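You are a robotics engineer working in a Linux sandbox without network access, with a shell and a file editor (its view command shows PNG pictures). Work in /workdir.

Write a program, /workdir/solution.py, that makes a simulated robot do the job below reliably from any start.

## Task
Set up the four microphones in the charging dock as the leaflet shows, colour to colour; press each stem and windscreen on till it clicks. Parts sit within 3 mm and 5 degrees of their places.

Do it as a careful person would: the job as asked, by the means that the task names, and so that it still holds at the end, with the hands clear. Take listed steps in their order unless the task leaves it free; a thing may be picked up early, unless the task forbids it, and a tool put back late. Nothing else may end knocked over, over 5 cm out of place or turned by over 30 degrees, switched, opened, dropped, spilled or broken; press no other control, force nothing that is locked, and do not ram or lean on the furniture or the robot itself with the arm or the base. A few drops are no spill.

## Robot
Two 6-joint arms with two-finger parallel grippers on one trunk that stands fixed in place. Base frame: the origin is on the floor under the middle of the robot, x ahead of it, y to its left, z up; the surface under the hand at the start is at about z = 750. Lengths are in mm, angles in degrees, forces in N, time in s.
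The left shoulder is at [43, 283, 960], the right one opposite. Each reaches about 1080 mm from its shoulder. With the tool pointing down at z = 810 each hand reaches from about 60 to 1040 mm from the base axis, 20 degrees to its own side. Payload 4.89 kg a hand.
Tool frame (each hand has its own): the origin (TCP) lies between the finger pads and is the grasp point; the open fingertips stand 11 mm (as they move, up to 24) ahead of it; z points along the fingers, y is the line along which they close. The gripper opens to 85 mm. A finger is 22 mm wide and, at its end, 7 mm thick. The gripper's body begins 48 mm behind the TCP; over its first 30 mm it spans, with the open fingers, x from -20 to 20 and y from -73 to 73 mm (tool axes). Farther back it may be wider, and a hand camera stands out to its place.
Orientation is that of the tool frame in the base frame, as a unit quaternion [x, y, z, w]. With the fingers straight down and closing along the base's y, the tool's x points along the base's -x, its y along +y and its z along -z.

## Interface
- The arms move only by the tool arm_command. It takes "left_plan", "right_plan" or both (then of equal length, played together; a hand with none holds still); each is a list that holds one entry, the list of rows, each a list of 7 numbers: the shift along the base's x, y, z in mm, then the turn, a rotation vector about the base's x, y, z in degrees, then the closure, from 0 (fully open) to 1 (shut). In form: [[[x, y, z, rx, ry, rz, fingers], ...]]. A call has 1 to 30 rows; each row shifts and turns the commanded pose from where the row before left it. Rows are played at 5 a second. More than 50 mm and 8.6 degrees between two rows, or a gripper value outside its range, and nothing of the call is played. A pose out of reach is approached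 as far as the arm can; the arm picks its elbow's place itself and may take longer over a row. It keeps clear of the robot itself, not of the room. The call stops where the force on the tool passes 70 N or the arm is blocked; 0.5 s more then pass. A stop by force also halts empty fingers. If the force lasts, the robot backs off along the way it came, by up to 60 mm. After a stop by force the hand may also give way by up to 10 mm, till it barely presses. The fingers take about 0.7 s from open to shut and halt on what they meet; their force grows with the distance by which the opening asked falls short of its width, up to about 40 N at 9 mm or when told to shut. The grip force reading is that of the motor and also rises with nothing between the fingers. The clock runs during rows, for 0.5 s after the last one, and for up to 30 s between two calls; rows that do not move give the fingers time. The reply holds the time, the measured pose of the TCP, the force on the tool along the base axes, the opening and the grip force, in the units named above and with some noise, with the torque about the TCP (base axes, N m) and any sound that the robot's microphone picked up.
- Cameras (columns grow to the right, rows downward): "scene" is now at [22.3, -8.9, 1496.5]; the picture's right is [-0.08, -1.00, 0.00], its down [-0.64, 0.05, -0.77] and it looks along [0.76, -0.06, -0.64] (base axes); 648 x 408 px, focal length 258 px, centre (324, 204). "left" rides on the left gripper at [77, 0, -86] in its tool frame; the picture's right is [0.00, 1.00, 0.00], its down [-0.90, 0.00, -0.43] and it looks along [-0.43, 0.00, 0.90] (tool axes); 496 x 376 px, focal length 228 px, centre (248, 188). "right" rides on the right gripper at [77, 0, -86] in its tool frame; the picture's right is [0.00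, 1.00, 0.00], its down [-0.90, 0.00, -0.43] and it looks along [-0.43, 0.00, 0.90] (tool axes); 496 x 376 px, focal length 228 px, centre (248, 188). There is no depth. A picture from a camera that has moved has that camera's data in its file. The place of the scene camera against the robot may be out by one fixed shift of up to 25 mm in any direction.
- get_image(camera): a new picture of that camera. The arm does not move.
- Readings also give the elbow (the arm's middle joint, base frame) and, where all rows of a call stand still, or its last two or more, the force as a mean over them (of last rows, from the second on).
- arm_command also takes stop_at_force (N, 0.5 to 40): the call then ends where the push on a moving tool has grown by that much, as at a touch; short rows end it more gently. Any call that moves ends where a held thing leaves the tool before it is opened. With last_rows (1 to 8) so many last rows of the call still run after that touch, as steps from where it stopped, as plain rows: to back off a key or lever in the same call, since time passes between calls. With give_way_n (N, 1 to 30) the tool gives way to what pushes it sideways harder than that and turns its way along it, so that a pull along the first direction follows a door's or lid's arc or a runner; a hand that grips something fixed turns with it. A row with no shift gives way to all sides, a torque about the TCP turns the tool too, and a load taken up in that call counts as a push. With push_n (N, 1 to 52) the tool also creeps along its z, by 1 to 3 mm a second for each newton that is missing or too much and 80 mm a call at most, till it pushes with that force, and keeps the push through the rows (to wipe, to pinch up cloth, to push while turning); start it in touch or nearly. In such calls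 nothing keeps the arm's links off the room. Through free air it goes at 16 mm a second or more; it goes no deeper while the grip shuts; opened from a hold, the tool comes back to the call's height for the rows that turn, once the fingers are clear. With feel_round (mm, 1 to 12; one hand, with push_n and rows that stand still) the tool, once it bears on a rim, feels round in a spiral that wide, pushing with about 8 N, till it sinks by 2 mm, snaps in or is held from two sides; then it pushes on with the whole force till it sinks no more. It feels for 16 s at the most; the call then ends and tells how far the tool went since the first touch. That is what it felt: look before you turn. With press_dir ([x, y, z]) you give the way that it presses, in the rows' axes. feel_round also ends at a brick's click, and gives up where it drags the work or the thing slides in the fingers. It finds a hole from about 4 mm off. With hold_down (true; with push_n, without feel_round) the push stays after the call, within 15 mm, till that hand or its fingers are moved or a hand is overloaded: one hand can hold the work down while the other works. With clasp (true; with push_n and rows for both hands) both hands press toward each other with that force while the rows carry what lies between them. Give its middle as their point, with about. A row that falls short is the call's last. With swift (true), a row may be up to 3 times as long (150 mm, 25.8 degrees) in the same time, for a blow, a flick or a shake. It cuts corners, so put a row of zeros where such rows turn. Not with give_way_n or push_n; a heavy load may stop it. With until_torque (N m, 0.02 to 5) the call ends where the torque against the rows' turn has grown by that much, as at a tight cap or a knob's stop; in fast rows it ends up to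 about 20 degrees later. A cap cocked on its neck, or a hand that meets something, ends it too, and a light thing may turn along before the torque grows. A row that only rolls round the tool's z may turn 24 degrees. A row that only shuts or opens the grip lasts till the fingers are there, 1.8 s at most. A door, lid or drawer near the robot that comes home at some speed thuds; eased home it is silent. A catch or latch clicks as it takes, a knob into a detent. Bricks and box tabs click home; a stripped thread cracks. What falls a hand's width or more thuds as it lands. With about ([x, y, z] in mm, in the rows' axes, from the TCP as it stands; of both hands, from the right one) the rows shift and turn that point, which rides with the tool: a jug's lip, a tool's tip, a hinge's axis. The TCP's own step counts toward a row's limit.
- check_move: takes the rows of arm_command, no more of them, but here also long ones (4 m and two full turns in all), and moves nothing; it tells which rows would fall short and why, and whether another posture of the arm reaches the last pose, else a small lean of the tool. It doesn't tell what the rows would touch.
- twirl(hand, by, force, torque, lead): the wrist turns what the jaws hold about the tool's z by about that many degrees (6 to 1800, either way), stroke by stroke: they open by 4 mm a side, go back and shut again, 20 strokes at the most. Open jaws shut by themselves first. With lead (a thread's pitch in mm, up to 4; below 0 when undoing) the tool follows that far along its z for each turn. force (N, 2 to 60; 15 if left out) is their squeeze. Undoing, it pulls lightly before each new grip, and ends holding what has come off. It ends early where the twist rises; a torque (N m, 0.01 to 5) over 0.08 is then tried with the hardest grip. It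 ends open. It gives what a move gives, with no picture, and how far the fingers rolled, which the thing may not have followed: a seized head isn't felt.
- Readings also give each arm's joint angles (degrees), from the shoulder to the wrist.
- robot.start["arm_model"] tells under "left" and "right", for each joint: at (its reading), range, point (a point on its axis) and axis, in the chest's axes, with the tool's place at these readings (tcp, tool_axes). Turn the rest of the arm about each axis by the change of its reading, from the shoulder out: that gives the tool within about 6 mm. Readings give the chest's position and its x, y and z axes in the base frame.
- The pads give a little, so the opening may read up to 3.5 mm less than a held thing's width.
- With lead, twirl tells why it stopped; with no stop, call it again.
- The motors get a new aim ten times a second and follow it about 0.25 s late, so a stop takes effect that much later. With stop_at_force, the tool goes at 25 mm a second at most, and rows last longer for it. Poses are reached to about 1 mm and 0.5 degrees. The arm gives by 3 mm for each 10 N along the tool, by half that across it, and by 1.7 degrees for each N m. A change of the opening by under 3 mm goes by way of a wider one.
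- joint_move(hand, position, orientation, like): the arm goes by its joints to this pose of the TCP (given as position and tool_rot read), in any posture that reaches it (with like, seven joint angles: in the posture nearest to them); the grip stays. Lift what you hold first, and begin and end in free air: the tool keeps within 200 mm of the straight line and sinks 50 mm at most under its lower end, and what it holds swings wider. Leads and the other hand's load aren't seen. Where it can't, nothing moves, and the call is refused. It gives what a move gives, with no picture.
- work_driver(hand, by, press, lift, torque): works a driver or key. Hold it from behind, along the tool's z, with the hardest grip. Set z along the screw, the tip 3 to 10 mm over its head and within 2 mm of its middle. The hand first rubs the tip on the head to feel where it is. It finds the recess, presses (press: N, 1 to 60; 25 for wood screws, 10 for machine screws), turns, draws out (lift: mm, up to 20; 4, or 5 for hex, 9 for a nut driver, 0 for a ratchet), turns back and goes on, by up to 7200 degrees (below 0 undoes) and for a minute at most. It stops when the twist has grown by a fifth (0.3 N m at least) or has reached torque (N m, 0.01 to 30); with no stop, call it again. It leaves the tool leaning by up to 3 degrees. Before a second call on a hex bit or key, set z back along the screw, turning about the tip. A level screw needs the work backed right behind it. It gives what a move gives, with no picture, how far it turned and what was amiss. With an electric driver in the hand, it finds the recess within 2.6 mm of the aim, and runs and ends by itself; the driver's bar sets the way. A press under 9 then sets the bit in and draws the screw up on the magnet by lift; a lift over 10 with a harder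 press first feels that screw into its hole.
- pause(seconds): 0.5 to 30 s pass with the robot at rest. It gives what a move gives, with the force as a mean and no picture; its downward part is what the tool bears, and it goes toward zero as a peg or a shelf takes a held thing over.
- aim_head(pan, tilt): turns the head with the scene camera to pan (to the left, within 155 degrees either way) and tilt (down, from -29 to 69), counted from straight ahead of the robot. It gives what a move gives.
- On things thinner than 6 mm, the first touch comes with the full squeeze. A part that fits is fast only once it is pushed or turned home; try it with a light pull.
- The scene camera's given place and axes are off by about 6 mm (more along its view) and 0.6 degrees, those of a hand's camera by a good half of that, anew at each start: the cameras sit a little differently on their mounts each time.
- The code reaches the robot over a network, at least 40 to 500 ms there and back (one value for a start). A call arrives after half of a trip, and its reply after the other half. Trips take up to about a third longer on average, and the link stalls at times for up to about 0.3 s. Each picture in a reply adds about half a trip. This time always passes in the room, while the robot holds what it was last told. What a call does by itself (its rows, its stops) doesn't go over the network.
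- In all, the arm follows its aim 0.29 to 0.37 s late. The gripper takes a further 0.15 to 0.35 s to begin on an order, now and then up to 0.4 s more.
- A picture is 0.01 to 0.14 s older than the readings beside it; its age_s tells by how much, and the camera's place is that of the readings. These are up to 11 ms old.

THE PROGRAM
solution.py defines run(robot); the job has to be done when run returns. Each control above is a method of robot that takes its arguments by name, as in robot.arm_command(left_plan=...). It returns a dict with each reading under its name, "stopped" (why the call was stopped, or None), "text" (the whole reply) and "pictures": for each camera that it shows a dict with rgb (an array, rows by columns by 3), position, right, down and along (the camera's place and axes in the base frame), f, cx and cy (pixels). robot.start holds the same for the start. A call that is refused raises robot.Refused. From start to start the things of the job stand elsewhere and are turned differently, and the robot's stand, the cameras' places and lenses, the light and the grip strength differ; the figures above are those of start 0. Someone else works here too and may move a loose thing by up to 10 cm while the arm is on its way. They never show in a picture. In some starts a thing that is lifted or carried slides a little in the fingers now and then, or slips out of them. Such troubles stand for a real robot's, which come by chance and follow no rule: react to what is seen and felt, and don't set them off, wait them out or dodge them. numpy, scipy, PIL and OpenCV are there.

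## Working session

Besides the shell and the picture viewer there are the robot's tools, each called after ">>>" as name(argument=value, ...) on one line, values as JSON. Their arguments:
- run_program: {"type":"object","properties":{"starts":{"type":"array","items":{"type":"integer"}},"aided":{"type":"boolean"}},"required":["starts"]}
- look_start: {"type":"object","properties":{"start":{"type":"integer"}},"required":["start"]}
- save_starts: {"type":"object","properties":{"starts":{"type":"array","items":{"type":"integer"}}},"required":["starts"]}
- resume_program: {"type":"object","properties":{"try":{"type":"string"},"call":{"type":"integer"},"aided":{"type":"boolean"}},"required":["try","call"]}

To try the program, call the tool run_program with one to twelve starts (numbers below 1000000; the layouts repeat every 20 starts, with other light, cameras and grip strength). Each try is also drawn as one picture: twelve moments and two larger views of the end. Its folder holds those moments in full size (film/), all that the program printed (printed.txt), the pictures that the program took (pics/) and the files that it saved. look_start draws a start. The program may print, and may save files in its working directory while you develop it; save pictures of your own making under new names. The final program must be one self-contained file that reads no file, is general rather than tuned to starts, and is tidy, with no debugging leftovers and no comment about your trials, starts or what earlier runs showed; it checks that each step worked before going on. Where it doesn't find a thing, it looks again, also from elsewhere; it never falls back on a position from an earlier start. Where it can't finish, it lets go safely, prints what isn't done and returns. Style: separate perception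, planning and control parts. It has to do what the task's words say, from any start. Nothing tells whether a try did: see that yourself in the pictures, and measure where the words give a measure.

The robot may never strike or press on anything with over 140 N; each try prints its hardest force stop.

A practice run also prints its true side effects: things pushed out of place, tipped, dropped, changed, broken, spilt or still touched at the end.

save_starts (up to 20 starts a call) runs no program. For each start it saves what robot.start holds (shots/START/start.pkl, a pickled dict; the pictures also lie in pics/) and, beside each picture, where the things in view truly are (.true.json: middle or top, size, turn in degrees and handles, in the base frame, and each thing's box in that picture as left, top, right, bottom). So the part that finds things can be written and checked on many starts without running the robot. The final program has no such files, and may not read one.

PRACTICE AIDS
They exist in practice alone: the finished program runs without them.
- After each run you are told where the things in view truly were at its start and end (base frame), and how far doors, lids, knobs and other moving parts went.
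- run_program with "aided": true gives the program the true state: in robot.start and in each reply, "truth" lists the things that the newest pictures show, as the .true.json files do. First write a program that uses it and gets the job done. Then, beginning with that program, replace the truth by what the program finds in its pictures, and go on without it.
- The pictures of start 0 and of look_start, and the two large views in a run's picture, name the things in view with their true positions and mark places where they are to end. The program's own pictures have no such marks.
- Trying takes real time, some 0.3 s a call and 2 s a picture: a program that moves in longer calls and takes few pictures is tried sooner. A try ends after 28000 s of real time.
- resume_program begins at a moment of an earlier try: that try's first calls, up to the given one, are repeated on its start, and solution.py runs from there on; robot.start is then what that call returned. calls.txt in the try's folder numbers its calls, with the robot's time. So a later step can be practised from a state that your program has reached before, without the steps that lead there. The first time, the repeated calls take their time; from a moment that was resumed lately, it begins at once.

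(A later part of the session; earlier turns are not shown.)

>>> run_program(starts=[0,5], aided=true)

```text
start 0: the program ran to its end; ended at 122 s after 85 calls; force stops 0; side effects: none; picture: runs/004_start0/film.png
truly, at the start (base frame, mm): microphone base middle [824.0, -328.0, 787.0], turned 3.0 degrees; battery pack middle [675.0, 188.0, 790.0], turned -84.0 degrees; microphone base middle [669.0, -337.0, 787.0], turned 3.0 degrees; battery pack middle [753.0, 196.0, 790.0], turned -84.0 degrees; microphone base middle [902.0, -324.0, 787.0], turned 3.0 degrees; battery pack middle [830.0, 204.0, 790.0], turned -84.0 degrees; microphone base middle [746.0, -333.0, 787.0], turned 3.0 degrees; battery pack middle [908.0, 211.0, 790.0], turned -84.0 degrees; gooseneck stem middle [761.0, 109.0, 860.0], turned -84.0 degrees; foam windscreen middle [912.0, 165.0, 790.0], turned -84.0 degrees; gooseneck stem middle [916.0, 125.0, 860.0], turned -84.0 degrees; foam windscreen middle [835.0, 158.0, 790.0], turned -84.0 degrees; gooseneck stem middle [684.0, 102.0, 860.0], turned -84.0 degrees; foam windscreen middle [757.0, 150.0, 790.0], turned -84.0 degrees; gooseneck stem middle [839.0, 117.0, 860.0], turned -84.0 degrees; foam windscreen middle [680.0, 142.0, 790.0], turned -84.0 degrees
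truly, at the end (base frame, mm): microphone base middle [824.0, -328.0, 787.0], turned 3.0 degrees; battery pack middle [675.0, 188.0, 790.0], turned -84.0 degrees; microphone base middle [669.0, -337.0, 787.0], turned 3.0 degrees; battery pack middle [753.0, 196.0, 790.0], turned -84.0 degrees; microphone base middle [902.0, -324.0, 787.0], turned 3.0 degrees; battery pack middle [830.0, 204.0, 790.0], turned -84.0 degrees; microphone base middle [746.0, -333.0, 787.0], turned 3.0 degrees; battery pack middle [908.0, 211.0, 790.0], turned -84.0 degrees; gooseneck stem middle [761.0, 109.0, 860.0], turned -84.0 degrees; foam windscreen middle [912.0, 165.0, 790.0], turned -84.0 degrees; gooseneck stem middle [916.0, 125.0, 860.0], turned -84.0 degrees; foam windscreen middle [835.0, 158.0, 790.0], turned -84.0 degrees; gooseneck stem middle [684.0, 102.0, 860.0], turned -84.0 degrees; foam windscreen middle [757.0, 150.0, 790.0], turned -84.0 degrees; gooseneck stem middle [839.0, 117.0, 860.0], turned -84.0 degrees; foam windscreen middle [680.0, 142.0, 790.0], turned -84.0 degrees

right to [ 824. -327.  840.] at [884.3, -329.6, 839.6] F [0.0, 0.0, -0.7] w 85.1 t 56.9 []
right to [ 824.  -327.5  840. ] at [884.3, -329.6, 839.6] F [0.2, 0.5, -0.2] w 85.1 t 58.0 []
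right to [ 824.  -327.5  840.5] at [884.4, -329.7, 840.5] F [-1.4, 0.4, -0.6] w 85.1 t 59.1 []
right to [ 824.  -327.5  840. ] at [884.4, -329.6, 840.4] F [-0.1, -0.1, 0.2] w 85.1 t 60.3 []
right to [ 824.  -327.5  840. ] at [884.4, -329.7, 840.4] F [-0.3, 0.9, -0.3] w 64.4 t 62.4 []
right to [ 824.  -327.5  840. ] at [884.4, -329.7, 840.4] F [1.1, 0.4, 0.4] w 42.0 t 64.8 []
right to [ 824.  -327.5  840. ] at [884.4, -329.7, 840.4] F [0.0, -0.2, 0.1] w 21.2 t 67.2 []
right to [ 824.  -327.5  840. ] at [884.4, -329.7, 840.4] F [0.3, 1.1, 0.5] w 13.1 t 69.2 []
right to [ 824.  -327.5  840. ] at [884.4, -329.7, 840.4] F [0.5, 0.7, -0.5] w 0.0 t 72.1 []
right to [ 600.  -491.6 1100. ] at [660.4, -494.2, 1101.7] F [0.0, 0.1, 0.6] w 85.2 t 75.3 []
left to [ 700.   -91.6 1080. ] at [699.7, -92.9, 1079.5] F [0.3, -0.3, 0.5] w 85.0 t 78.8 []
left to [ 780.2  -91.6 1000. ] at [772.5, -89.8, 1004.3] F [-0.2, -0.6, -0.3] w 85.0 t 80.2 []
left to [780.2 -91.6 900. ] at [773.7, -89.4, 905.5] F [-0.3, 0.3, -0.4] w 85.0 t 82.0 []
left to [ 780.2  -91.6 1000. ] at [773.8, -89.8, 1004.2] F [-0.2, -0.5, -0.3] w 85.0 t 83.4 []
left to [ 780.2  -91.6 1000. ] at [772.6, -90.3, 1004.3] F [0.4, 0.6, 0.4] w 85.0 t 86.6 []
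left to [ 780.2  -91.6 1000. ] at [772.7, -90.3, 1004.2] F [0.2, -0.7, -0.3] w 85.0 t 88.1 []
left to [ 780.2  -91.6 1000. ] at [772.7, -90.3, 1004.2] F [0.3, -0.1, -0.5] w 85.0 t 89.3 []
left to [ 780.2  -91.6 1000. ] at [772.6, -90.1, 1004.2] F [-0.2, -0.6, 0.0] w 85.0 t 94.8 []
left to [ 780.2  -91.6 1000. ] at [772.6, -90.1, 1004.1] F [-0.2, 0.2, -0.2] w 85.0 t 96.2 []
left to [ 780.2  -91.6 1000. ] at [772.6, -90.1, 1004.1] F [-0.1, -0.3, 1.2] w 85.0 t 97.4 []
left to [ 761.  109. 1000.] at [754.9, 109.3, 1004.6] F [0.7, -0.5, 0.9] w 85.0 t 100.9 []
left to [ 761.  109. 1000.] at [754.5, 109.2, 1005.2] F [0.5, -0.9, -0.5] w 85.0 t 104.5 []
left to [ 761.  109. 1000.] at [754.7, 108.8, 1005.5] F [0.0, -0.4, 0.6] w 85.0 t 110.4 []
left to [ 753.  206. 1000.] at [747.6, 206.0, 1004.7] F [0.1, -0.2, -0.1] w 85.0 t 115.8 []
left to [753. 206. 850.] at [748.6, 205.9, 853.6] F [-0.2, 0.2, -0.4] w 85.0 t 117.7 []
left to [753. 316. 850.] at [747.2, 314.9, 854.7] F [0.3, 0.2, 0.2] w 85.0 t 119.1 []
left to [753. 256. 880.] at [747.6, 256.1, 885.6] F [0.0, -0.1, 1.3] w 85.0 t 121.8 []

start 5: the program ran to its end; ended at 136 s after 85 calls; force stops 0; side effects: none; picture: runs/004_start5/film.png
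truly, at the start (base frame, mm): microphone base middle [845.0, -327.0, 787.0], turned 4.0 degrees; battery pack middle [706.0, 197.0, 790.0], turned -91.0 degrees; microphone base middle [690.0, -338.0, 787.0], turned 4.0 degrees; battery pack middle [784.0, 196.0, 790.0], turned -91.0 degrees; microphone base middle [923.0, -321.0, 787.0], turned 4.0 degrees; battery pack middle [862.0, 195.0, 790.0], turned -91.0 degrees; microphone base middle [767.0, -332.0, 787.0], turned 4.0 degrees; battery pack middle [940.0, 194.0, 790.0], turned -91.0 degrees; gooseneck stem middle [783.0, 109.0, 860.0], turned -91.0 degrees; foam windscreen middle [940.0, 148.0, 790.0], turned -91.0 degrees; gooseneck stem middle [939.0, 107.0, 860.0], turned -91.0 degrees; foam windscreen middle [862.0, 149.0, 790.0], turned -91.0 degrees; gooseneck stem middle [705.0, 110.0, 860.0], turned -91.0 degrees; foam windscreen middle [784.0, 150.0, 790.0], turned -91.0 degrees; gooseneck stem middle [861.0, 108.0, 860.0], turned -91.0 degrees; foam windscreen middle [706.0, 151.0, 790.0], turned -91.0 degrees
truly, at the end (base frame, mm): microphone base middle [845.0, -327.0, 787.0], turned 4.0 degrees; battery pack middle [706.0, 197.0, 790.0], turned -91.0 degrees; microphone base middle [690.0, -338.0, 787.0], turned 4.0 degrees; battery pack middle [784.0, 196.0, 790.0], turned -91.0 degrees; microphone base middle [923.0, -321.0, 787.0], turned 4.0 degrees; battery pack middle [862.0, 195.0, 790.0], turned -91.0 degrees; microphone base middle [767.0, -332.0, 787.0], turned 4.0 degrees; battery pack middle [940.0, 194.0, 790.0], turned -91.0 degrees; gooseneck stem middle [783.0, 109.0, 860.0], turned -91.0 degrees; foam windscreen middle [940.0, 148.0, 790.0], turned -91.0 degrees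; gooseneck stem middle [939.0, 107.0, 860.0], turned -91.0 degrees; foam windscreen middle [862.0, 149.0, 790.0], turned -91.0 degrees; gooseneck stem middle [705.0, 110.0, 860.0], turned -91.0 degrees; foam windscreen middle [784.0, 150.0, 790.0], turned -91.0 degrees; gooseneck stem middle [861.0, 108.0, 860.0], turned -91.0 degrees; foam windscreen middle [706.0, 151.0, 790.0], turned -91.0 degrees
 845. -326.  840.] at [905.5, -328.8, 840.7] F [0.5, -0.2, 0.6] w 85.0 t 64.3 []
right to [ 845.  -326.5  840. ] at [905.5, -328.8, 840.6] F [0.8, 1.2, -0.2] w 85.0 t 65.6 []
right to [ 845.  -326.5  840.5] at [905.5, -328.8, 840.6] F [-0.3, 0.5, 0.0] w 85.0 t 66.8 []
right to [ 845.  -326.5  840. ] at [905.5, -328.8, 840.7] F [-0.4, -0.7, -0.2] w 85.0 t 68.2 []
right to [ 845.  -326.5  840. ] at [905.6, -329.5, 840.4] F [0.1, 0.0, -0.1] w 64.2 t 70.5 []
right to [ 845.  -326.5  840. ] at [905.6, -329.5, 840.4] F [0.2, -0.5, 1.1] w 42.5 t 73.3 []
right to [ 845.  -326.5  840. ] at [905.6, -329.5, 840.4] F [0.3, -0.6, 0.0] w 21.0 t 75.9 []
right to [ 845.  -326.5  840. ] at [905.6, -329.5, 840.4] F [1.0, 0.0, -0.7] w 13.1 t 78.5 []
right to [ 845.  -326.5  840. ] at [905.6, -329.4, 840.4] F [0.8, -0.5, 0.7] w 0.2 t 81.4 []
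right to [ 600.  -493.5 1100. ] at [660.6, -495.5, 1100.2] F [0.2, 0.4, 0.1] w 85.0 t 85.1 []
left to [ 700.   -93.5 1080. ] at [699.0, -93.6, 1078.1] F [-0.4, -0.9, -0.2] w 85.3 t 88.8 []
left to [ 801.2  -93.5 1000. ] at [759.4, -92.2, 1029.9] F [-0.3, 0.4, -0.5] w 85.3 t 90.5 []
left to [801.2 -93.5 900. ] at [760.1, -92.2, 930.4] F [-0.2, -0.4, -0.1] w 85.3 t 92.4 []
left to [ 801.2  -93.5 1000. ] at [759.4, -93.2, 1029.9] F [-0.7, 0.2, -0.9] w 85.3 t 94.3 []
left to [ 801.2  -93.5 1000. ] at [759.1, -91.7, 1029.9] F [-1.0, -0.4, -0.3] w 85.3 t 97.7 []
left to [ 801.2  -93.5 1000. ] at [759.1, -91.7, 1029.9] F [0.5, -0.5, 0.4] w 85.3 t 99.4 []
left to [ 801.2  -93.5 1000. ] at [759.1, -91.7, 1029.9] F [-0.1, 1.1, -0.4] w 85.3 t 100.9 []
left to [ 801.2  -93.5 1000. ] at [759.0, -91.8, 1030.0] F [-0.8, 0.8, -0.2] w 85.3 t 106.5 []
left to [ 801.2  -93.5 1000. ] at [759.0, -91.8, 1030.0] F [0.1, 0.5, 0.0] w 85.3 t 108.1 []
left to [ 801.2  -93.5 1000. ] at [759.0, -91.8, 1030.0] F [0.4, 0.4, 0.6] w 85.3 t 109.6 []
left to [ 783.  109. 1000.] at [741.4, 110.5, 1029.9] F [0.9, -0.1, 1.3] w 85.3 t 113.3 []
left to [ 783.  109. 1000.] at [742.5, 110.4, 1030.6] F [-0.6, -0.9, -0.4] w 85.3 t 117.3 []
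left to [ 783.  109. 1000.] at [742.6, 110.5, 1030.6] F [-0.5, -0.3, -0.1] w 85.3 t 123.4 []
left to [ 784.  206. 1000.] at [742.4, 207.0, 1030.3] F [-0.2, -0.6, -0.1] w 85.3 t 129.1 []
left to [784. 206. 850.] at [742.5, 207.1, 880.3] F [0.5, 0.5, 0.0] w 85.3 t 131.2 []
left to [784. 316. 850.] at [741.7, 316.0, 880.2] F [-0.1, -0.3, -0.6] w 85.3 t 133.0 []
left to [784. 256. 880.] at [742.2, 256.8, 911.1] F [-0.5, -0.1, -0.3] w 85.3 t 136.1 []
```

```bash
cd /workdir; cut -c1-150 runs/004_start5/printed.txt | head -42; head -30 runs/004_start5/calls.txt | cut -c1-300
```

```text
left to [ 550.   356.5 1100. ] at [548.7, 356.2, 1100.3] F [-0.2, 0.6, 0.2] w 85.3 t 1.6 []
right to [ 700.   -93.5 1080. ] at [699.0, -92.8, 1080.4] F [0.5, 1.0, -0.8] w 85.0 t 4.3 []
right to [ 801.2  -93.5 1000. ] at [802.7, -94.5, 999.7] F [-0.1, -0.4, 0.4] w 85.0 t 6.2 []
right to [801.2 -93.5 900. ] at [801.2, -93.7, 899.7] F [-0.4, -0.3, -0.7] w 85.0 t 8.1 []
right to [ 801.2  -93.5 1000. ] at [800.6, -93.5, 999.7] F [-0.3, -0.1, 0.0] w 85.0 t 9.8 []
right to [ 801.2  -93.5 1000. ] at [800.8, -93.5, 999.7] F [0.0, 0.4, 0.1] w 85.0 t 10.9 []
right to [801.2 -93.5 850. ] at [802.5, -93.1, 850.2] F [-0.3, 0.9, -0.6] w 85.0 t 13.0 []
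right to [ 801.2  -93.5 1000. ] at [800.2, -92.8, 1000.4] F [0.1, -0.3, 0.8] w 85.0 t 15.0 []
right to [ 801.2  -93.5 1000. ] at [801.0, -93.7, 1000.2] F [-0.1, 0.8, -0.5] w 85.0 t 18.3 []
right to [801.2 -93.5 900. ] at [801.2, -93.6, 900.4] F [0.6, -0.2, 0.2] w 85.0 t 20.1 []
right to [ 801.2  -93.5 1000. ] at [801.2, -94.5, 1000.8] F [0.0, 0.1, -0.1] w 85.0 t 21.9 []
right to [ 801.2  -93.5 1000. ] at [801.3, -93.2, 1000.1] F [0.4, -0.2, 0.3] w 85.0 t 26.6 []
right to [ 801.2  -93.5 1000. ] at [801.3, -93.2, 1000.2] F [0.2, 0.3, 0.1] w 85.0 t 28.1 []
right to [ 801.2  -93.5 1000. ] at [801.3, -93.2, 1000.2] F [0.9, -0.6, 0.4] w 85.0 t 29.4 []
right to [ 801.2  -93.5 1000. ] at [801.0, -95.4, 1000.3] F [0.0, -0.8, 0.4] w 85.0 t 33.1 []
right to [ 801.2  -93.5 1000. ] at [801.0, -95.3, 1000.3] F [-0.4, -0.5, 0.1] w 85.0 t 34.7 []
right to [ 801.2  -93.5 1000. ] at [801.0, -95.3, 1000.3] F [0.2, -0.4, 0.6] w 85.0 t 36.0 []
right to [ 741.2  -93.5 1000. ] at [801.3, -96.4, 1000.2] F [0.1, -0.6, 0.0] w 85.0 t 37.1 []
right to [741.2 -93.5 900. ] at [801.7, -96.2, 901.0] F [-0.7, 1.1, -0.3] w 85.0 t 38.9 []
right to [ 741.2  -93.5 1000. ] at [801.8, -96.8, 1000.2] F [-0.7, 0.0, -1.0] w 85.0 t 40.7 []
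right to [ 767. -332.  950.] at [827.9, -334.8, 951.3] F [-0.3, -0.4, 0.2] w 85.0 t 43.4 []
right to [ 767. -332.  860.] at [827.5, -334.6, 860.2] F [0.7, -0.1, 0.3] w 85.0 t 45.5 []
right to [ 767. -332.  860.] at [827.4, -335.2, 860.6] F [-1.2, -0.7, -0.1] w 85.0 t 49.5 []
right to [ 845. -327.  840.] at [904.6, -330.0, 840.5] F [0.4, 0.3, -0.1] w 85.0 t 51.6 []
[904.5, -330.0, 840.6] [0.569, 0.793, -0.178, 0.123] dict_keys([])
[904.5, -330.0, 840.6] [0.569, 0.793, -0.178, 0.123] dict_keys([])
[904.5, -330.0, 840.6] [0.569, 0.793, -0.178, 0.123] dict_keys([])
[904.5, -330.0, 840.6] [0.569, 0.793, -0.178, 0.123] dict_keys([])
right to [ 845.5 -327.   840. ] at [905.5, -329.8, 840.5] F [0.4, 0.3, -0.4] w 85.0 t 57.9 []
right to [ 846. -327.  840.] at [906.5, -330.2, 840.4] F [0.1, -0.3, 0.4] w 85.0 t 59.1 []
right to [ 845.5 -327.   840. ] at [906.5, -330.1, 840.4] F [-0.3, 0.8, 0.6] w 85.0 t 60.4 []
right to [ 845. -327.  840.] at [905.7, -329.9, 840.8] F [0.2, -0.2, -0.2] w 85.0 t 61.7 []
right to [ 845.  -326.5  840. ] at [905.5, -328.8, 840.6] F [-0.6, 0.1, -0.8] w 85.0 t 63.0 []
right to [ 845. -326.  840.] at [905.5, -328.8, 840.7] F [0.5, -0.2, 0.6] w 85.0 t 64.3 []
right to [ 845.  -326.5  840. ] at [905.5, -328.8, 840.6] F [0.8, 1.2, -0.2] w 85.0 t 65.6 []
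right to [ 845.  -326.5  840.5] at [905.5, -328.8, 840.6] F [-0.3, 0.5, 0.0] w 85.0 t 66.8 []
right to [ 845.  -326.5  840. ] at [905.5, -328.8, 840.7] F [-0.4, -0.7, -0.2] w 85.0 t 68.2 []
right to [ 845.  -326.5  840. ] at [905.6, -329.5, 840.4] F [0.1, 0.0, -0.1] w 64.2 t 70.5 []
right to [ 845.  -326.5  840. ] at [905.6, -329.5, 840.4] F [0.2, -0.5, 1.1] w 42.5 t 73.3 []
right to [ 845.  -326.5  840. ] at [905.6, -329.5, 840.4] F [0.3, -0.6, 0.0] w 21.0 t 75.9 []
right to [ 845.  -326.5  840. ] at [905.6, -329.5, 840.4] F [1.0, 0.0, -0.7] w 13.1 t 78.5 []
right to [ 845.  -326.5  840. ] at [905.6, -329.4, 840.4] F [0.8, -0.5, 0.7] w 0.2 t 81.4 []
1 1.6 s arm_command
2 4.3 s arm_command
3 4.5 s get_image
4 6.2 s arm_command
5 8.1 s arm_command
6 8.3 s get_image
7 9.8 s arm_command
8 10.9 s arm_command
9 13.0 s arm_command
10 13.2 s get_image
11 15.0 s arm_command
12 18.3 s arm_command
13 20.1 s arm_command
14 20.4 s get_image
15 21.9 s arm_command
16 26.6 s arm_command
17 28.1 s arm_command
18 28.3 s get_image
19 29.4 s arm_command
20 33.1 s arm_command
21 34.7 s arm_command
22 34.8 s get_image
23 36.0 s arm_command
24 37.1 s arm_command
25 38.9 s arm_command
26 39.1 s get_image
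27 40.7 s arm_command
28 43.4 s arm_command
29 43.5 s get_image
30 45.5 s arm_command
```

```bash
cd /workdir; cat > dev/util.py <<'EOF'
import pickle, numpy as np, cv2
from PIL import Image, ImageDraw
def load(f):
    o=pickle.load(open(f,'rb')); p=list(o['pictures'].values())[0]; return p
def tile(ims,out,cols=2,scale=2,names=None,gain=1.0):
    ims=[Image.fromarray(np.clip(np.asarray(i)*gain,0,255).astype(np.uint8)) for i in ims]
    ims=[i.resize((int(i.width*scale),int(i.height*scale)),Image.BICUBIC) for i in ims]
    w=max(i.width for i in ims);h=max(i.height for i in ims)
    W=Image.new('RGB',(cols*w,((len(ims)+cols-1)//cols)*h))
    for k,i in enumerate(ims):
        if names: ImageDraw.Draw(i).text((3,3),str(names[k]),fill=(255,255,0))
        W.paste(i,((k%cols)*w,(k//cols)*h))
    W.save(out)
EOF
python3 -c "
import sys; sys.path.insert(0,'dev')
from util import *
n=['r_over','r_dock1','r_dock2','r_base1','r_g0.85','l_tray0','l_tray1','l_tray3','l_tray4']
tile([load(f'runs/004_start5/{k}.pkl')['rgb'] for k in n],'pics/a.png',3,1.3,n,1.3)
o=pickle.load(open('runs/004_start5/r_over.pkl','rb')); print(o.keys()); print({k:v for k,v in o['pictures']['right'].items() if k!='rgb'})
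"
```

```text
dict_keys(['stopped', 'text', 'taken', 'truth', 'pictures'])
{'position': array([ 621.9,  -92. , 1165.9]), 'right': array([-4.0e-04,  1.0e+00,  1.1e-03]), 'down': array([ 9.020e-01, -1.000e-04,  4.316e-01]), 'along': array([ 0.4316,  0.0012, -0.902 ]), 'f': 228.2, 'cx': 248.0, 'cy': 188.0, 'age_s': 0.036}
```

View /workdir/pics/a.png

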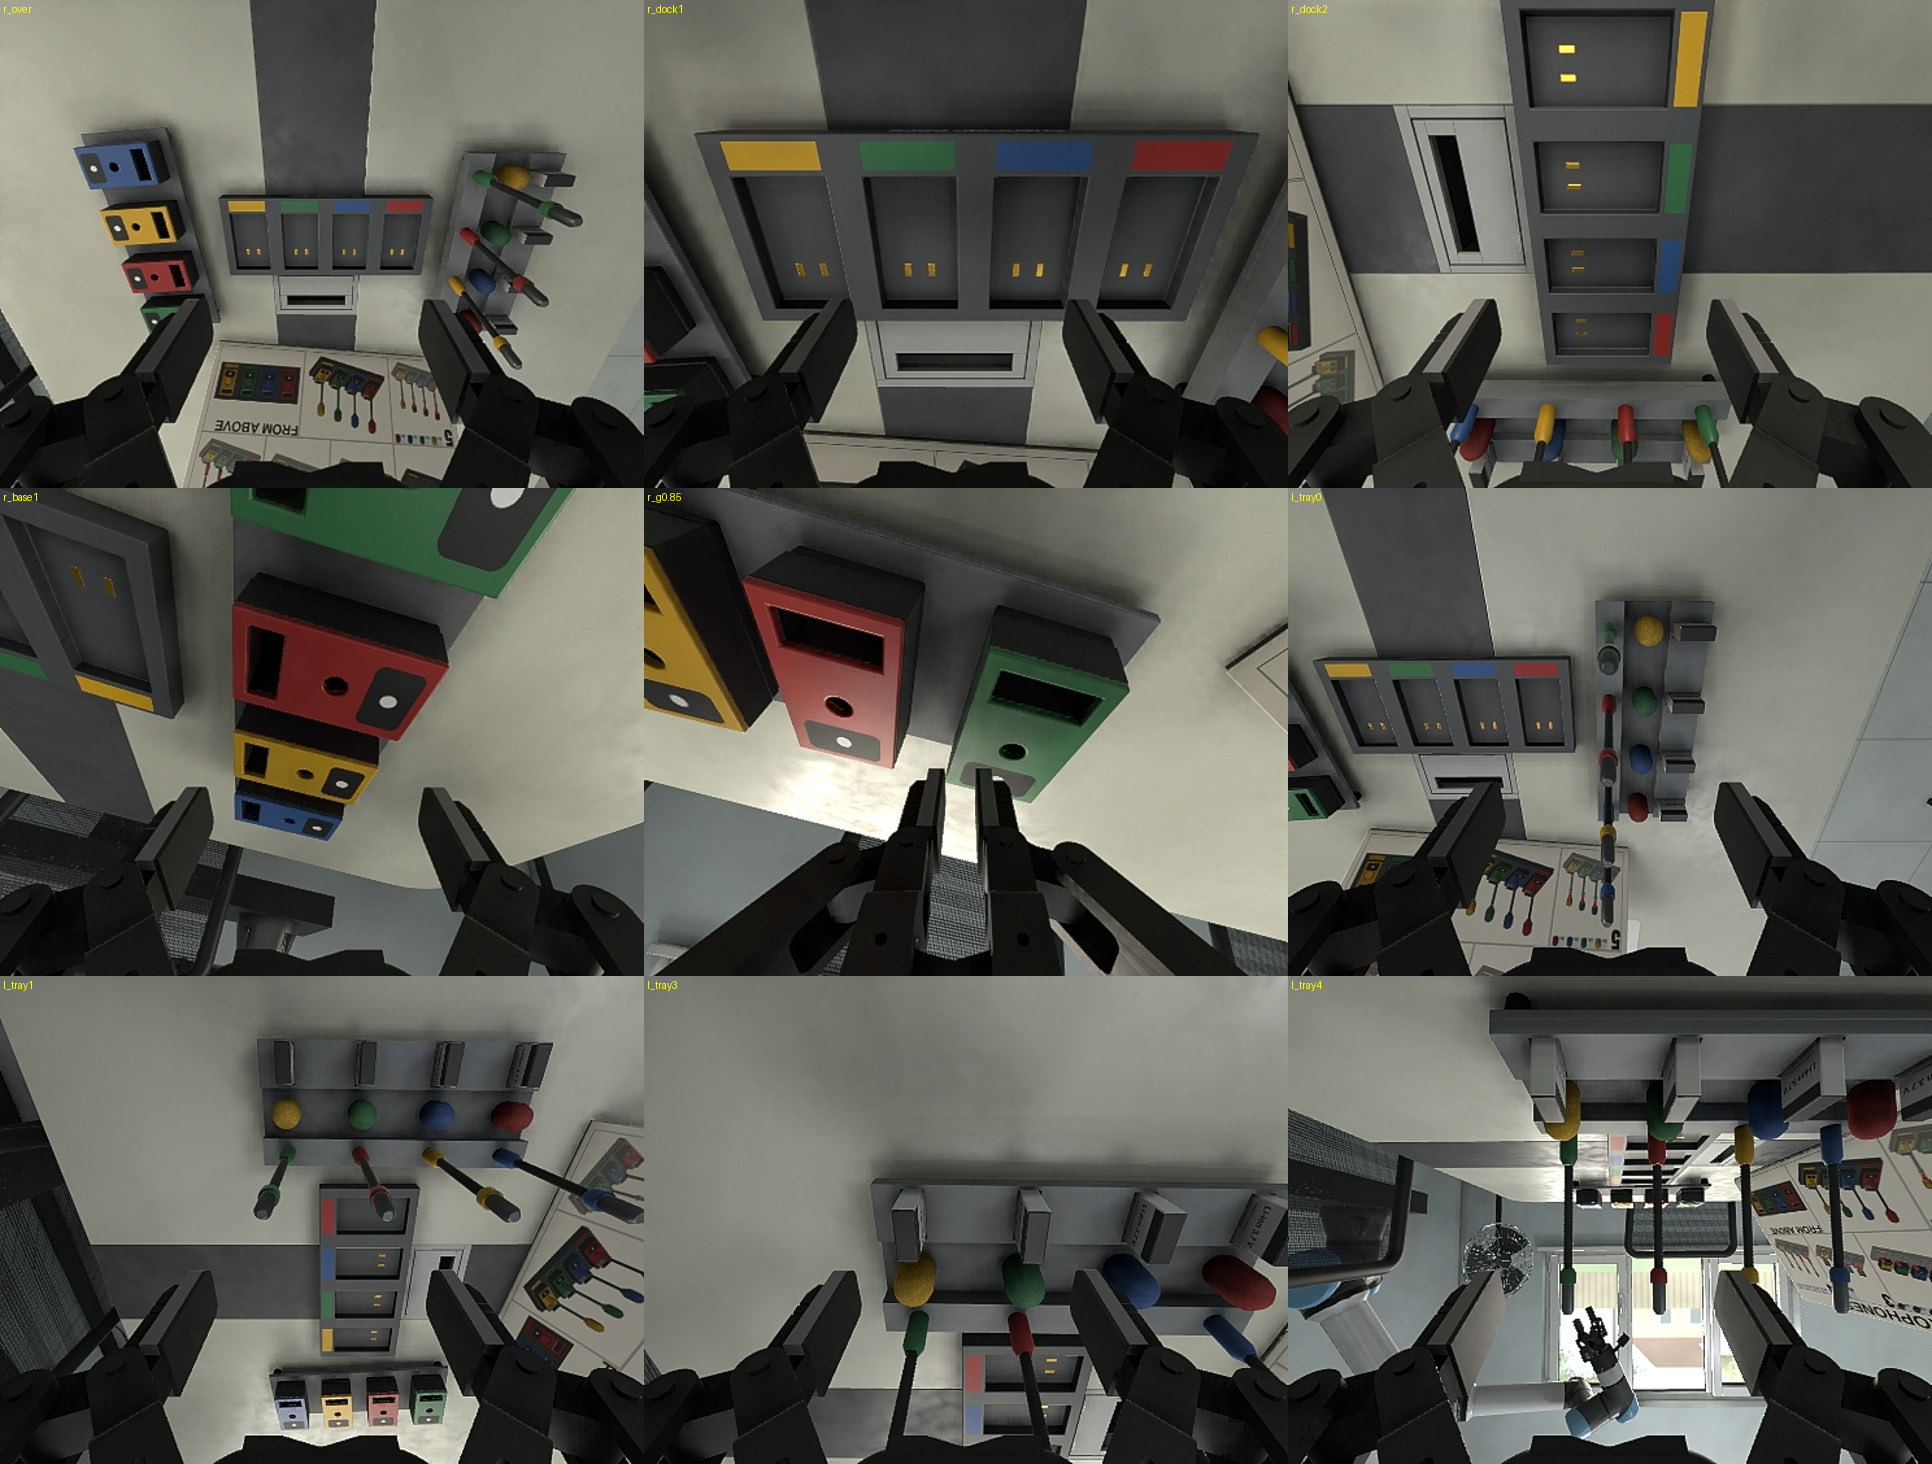

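View /workdir/runs/004_start5/film.png

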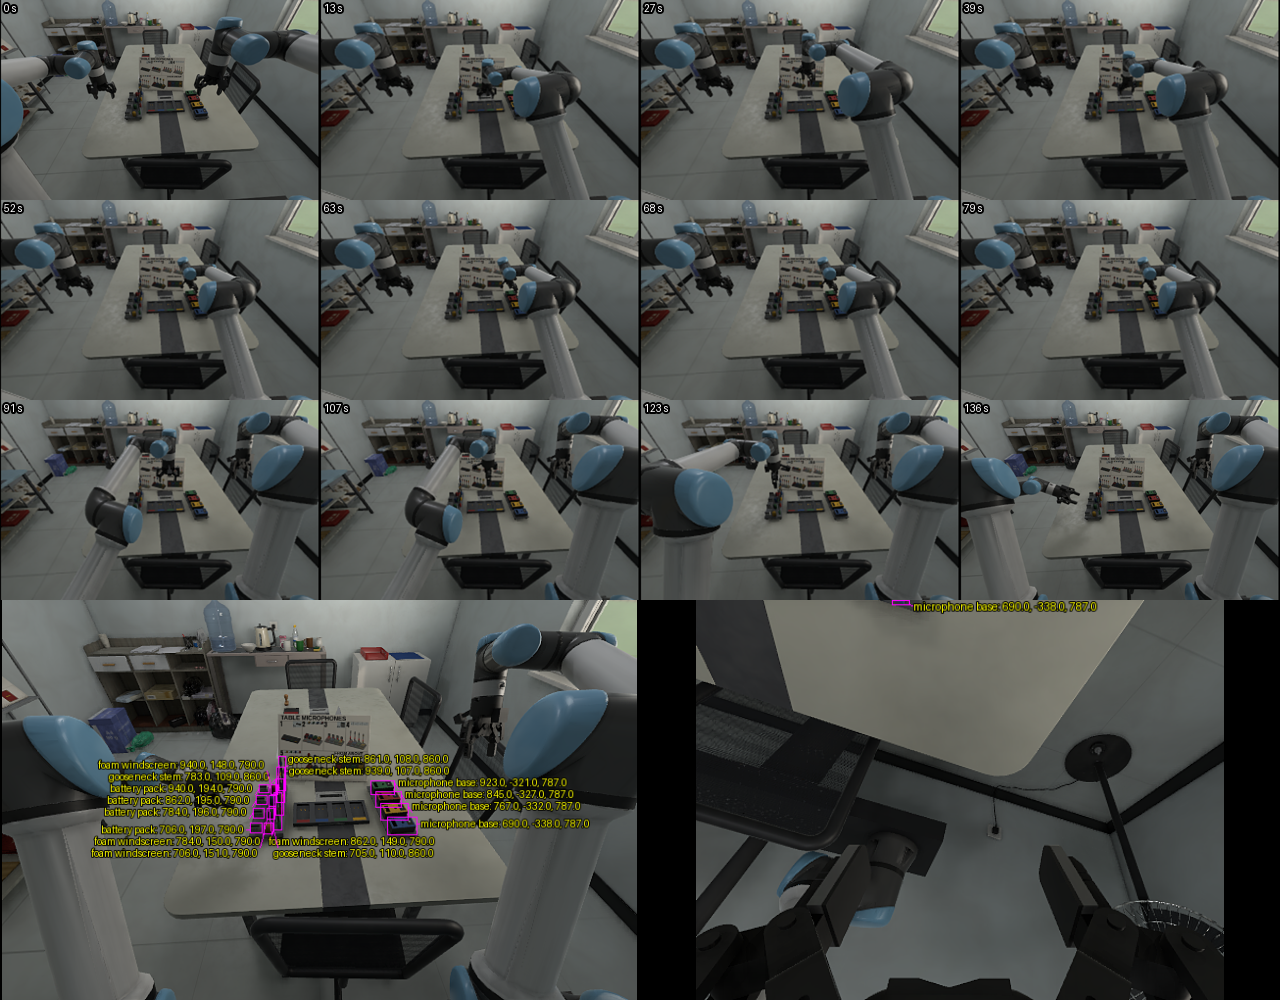

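```bash
cd /workdir; cat >> dev/util.py <<'EOF'
def proj(p,X):
    d=np.asarray(X,float)-p['position']; z=d@p['along']
    return np.stack([p['cx']+p['f']*(d@p['right'])/z, p['cy']+p['f']*(d@p['down'])/z],-1)
def rect(p,c,size,z,s=4,yaw=0):
    a=np.radians(yaw); ex=np.array([np.cos(a),np.sin(a),0]); ey=np.array([-np.sin(a),np.cos(a),0])
    u=(np.arange(size[1]*s)+.5)/s-size[1]/2; v=(np.arange(size[0]*s)+.5)/s-size[0]/2
    X=np.array([c[0],c[1],z])-u[None,:,None]*ey-v[:,None,None]*ex
    q=(proj(p,X)-.5).astype(np.float32)
    return cv2.remap(p['rgb'],q[...,0],q[...,1],cv2.INTER_CUBIC)
EOF
python3 -c "
import sys; sys.path.insert(0,'dev')
from util import *
a=load('runs/004_start5/r_dock1.pkl'); b=load('runs/004_start5/r_dock2.pkl')
tile([rect(a,(800,-93),(160,360),770,5),rect(b,(800,-93),(160,360),770,5)],'pics/a.png',1,1,None,1.6)
a=load('runs/003_start0/base2.pkl');b=load('runs/004_start5/r_g0.85.pkl')
tile([a['rgb'][140:260,170:330],b['rgb'][50:220,70:230]],'pics/b.png',2,6,None,1.6)
"
```

```text
(no output)
```

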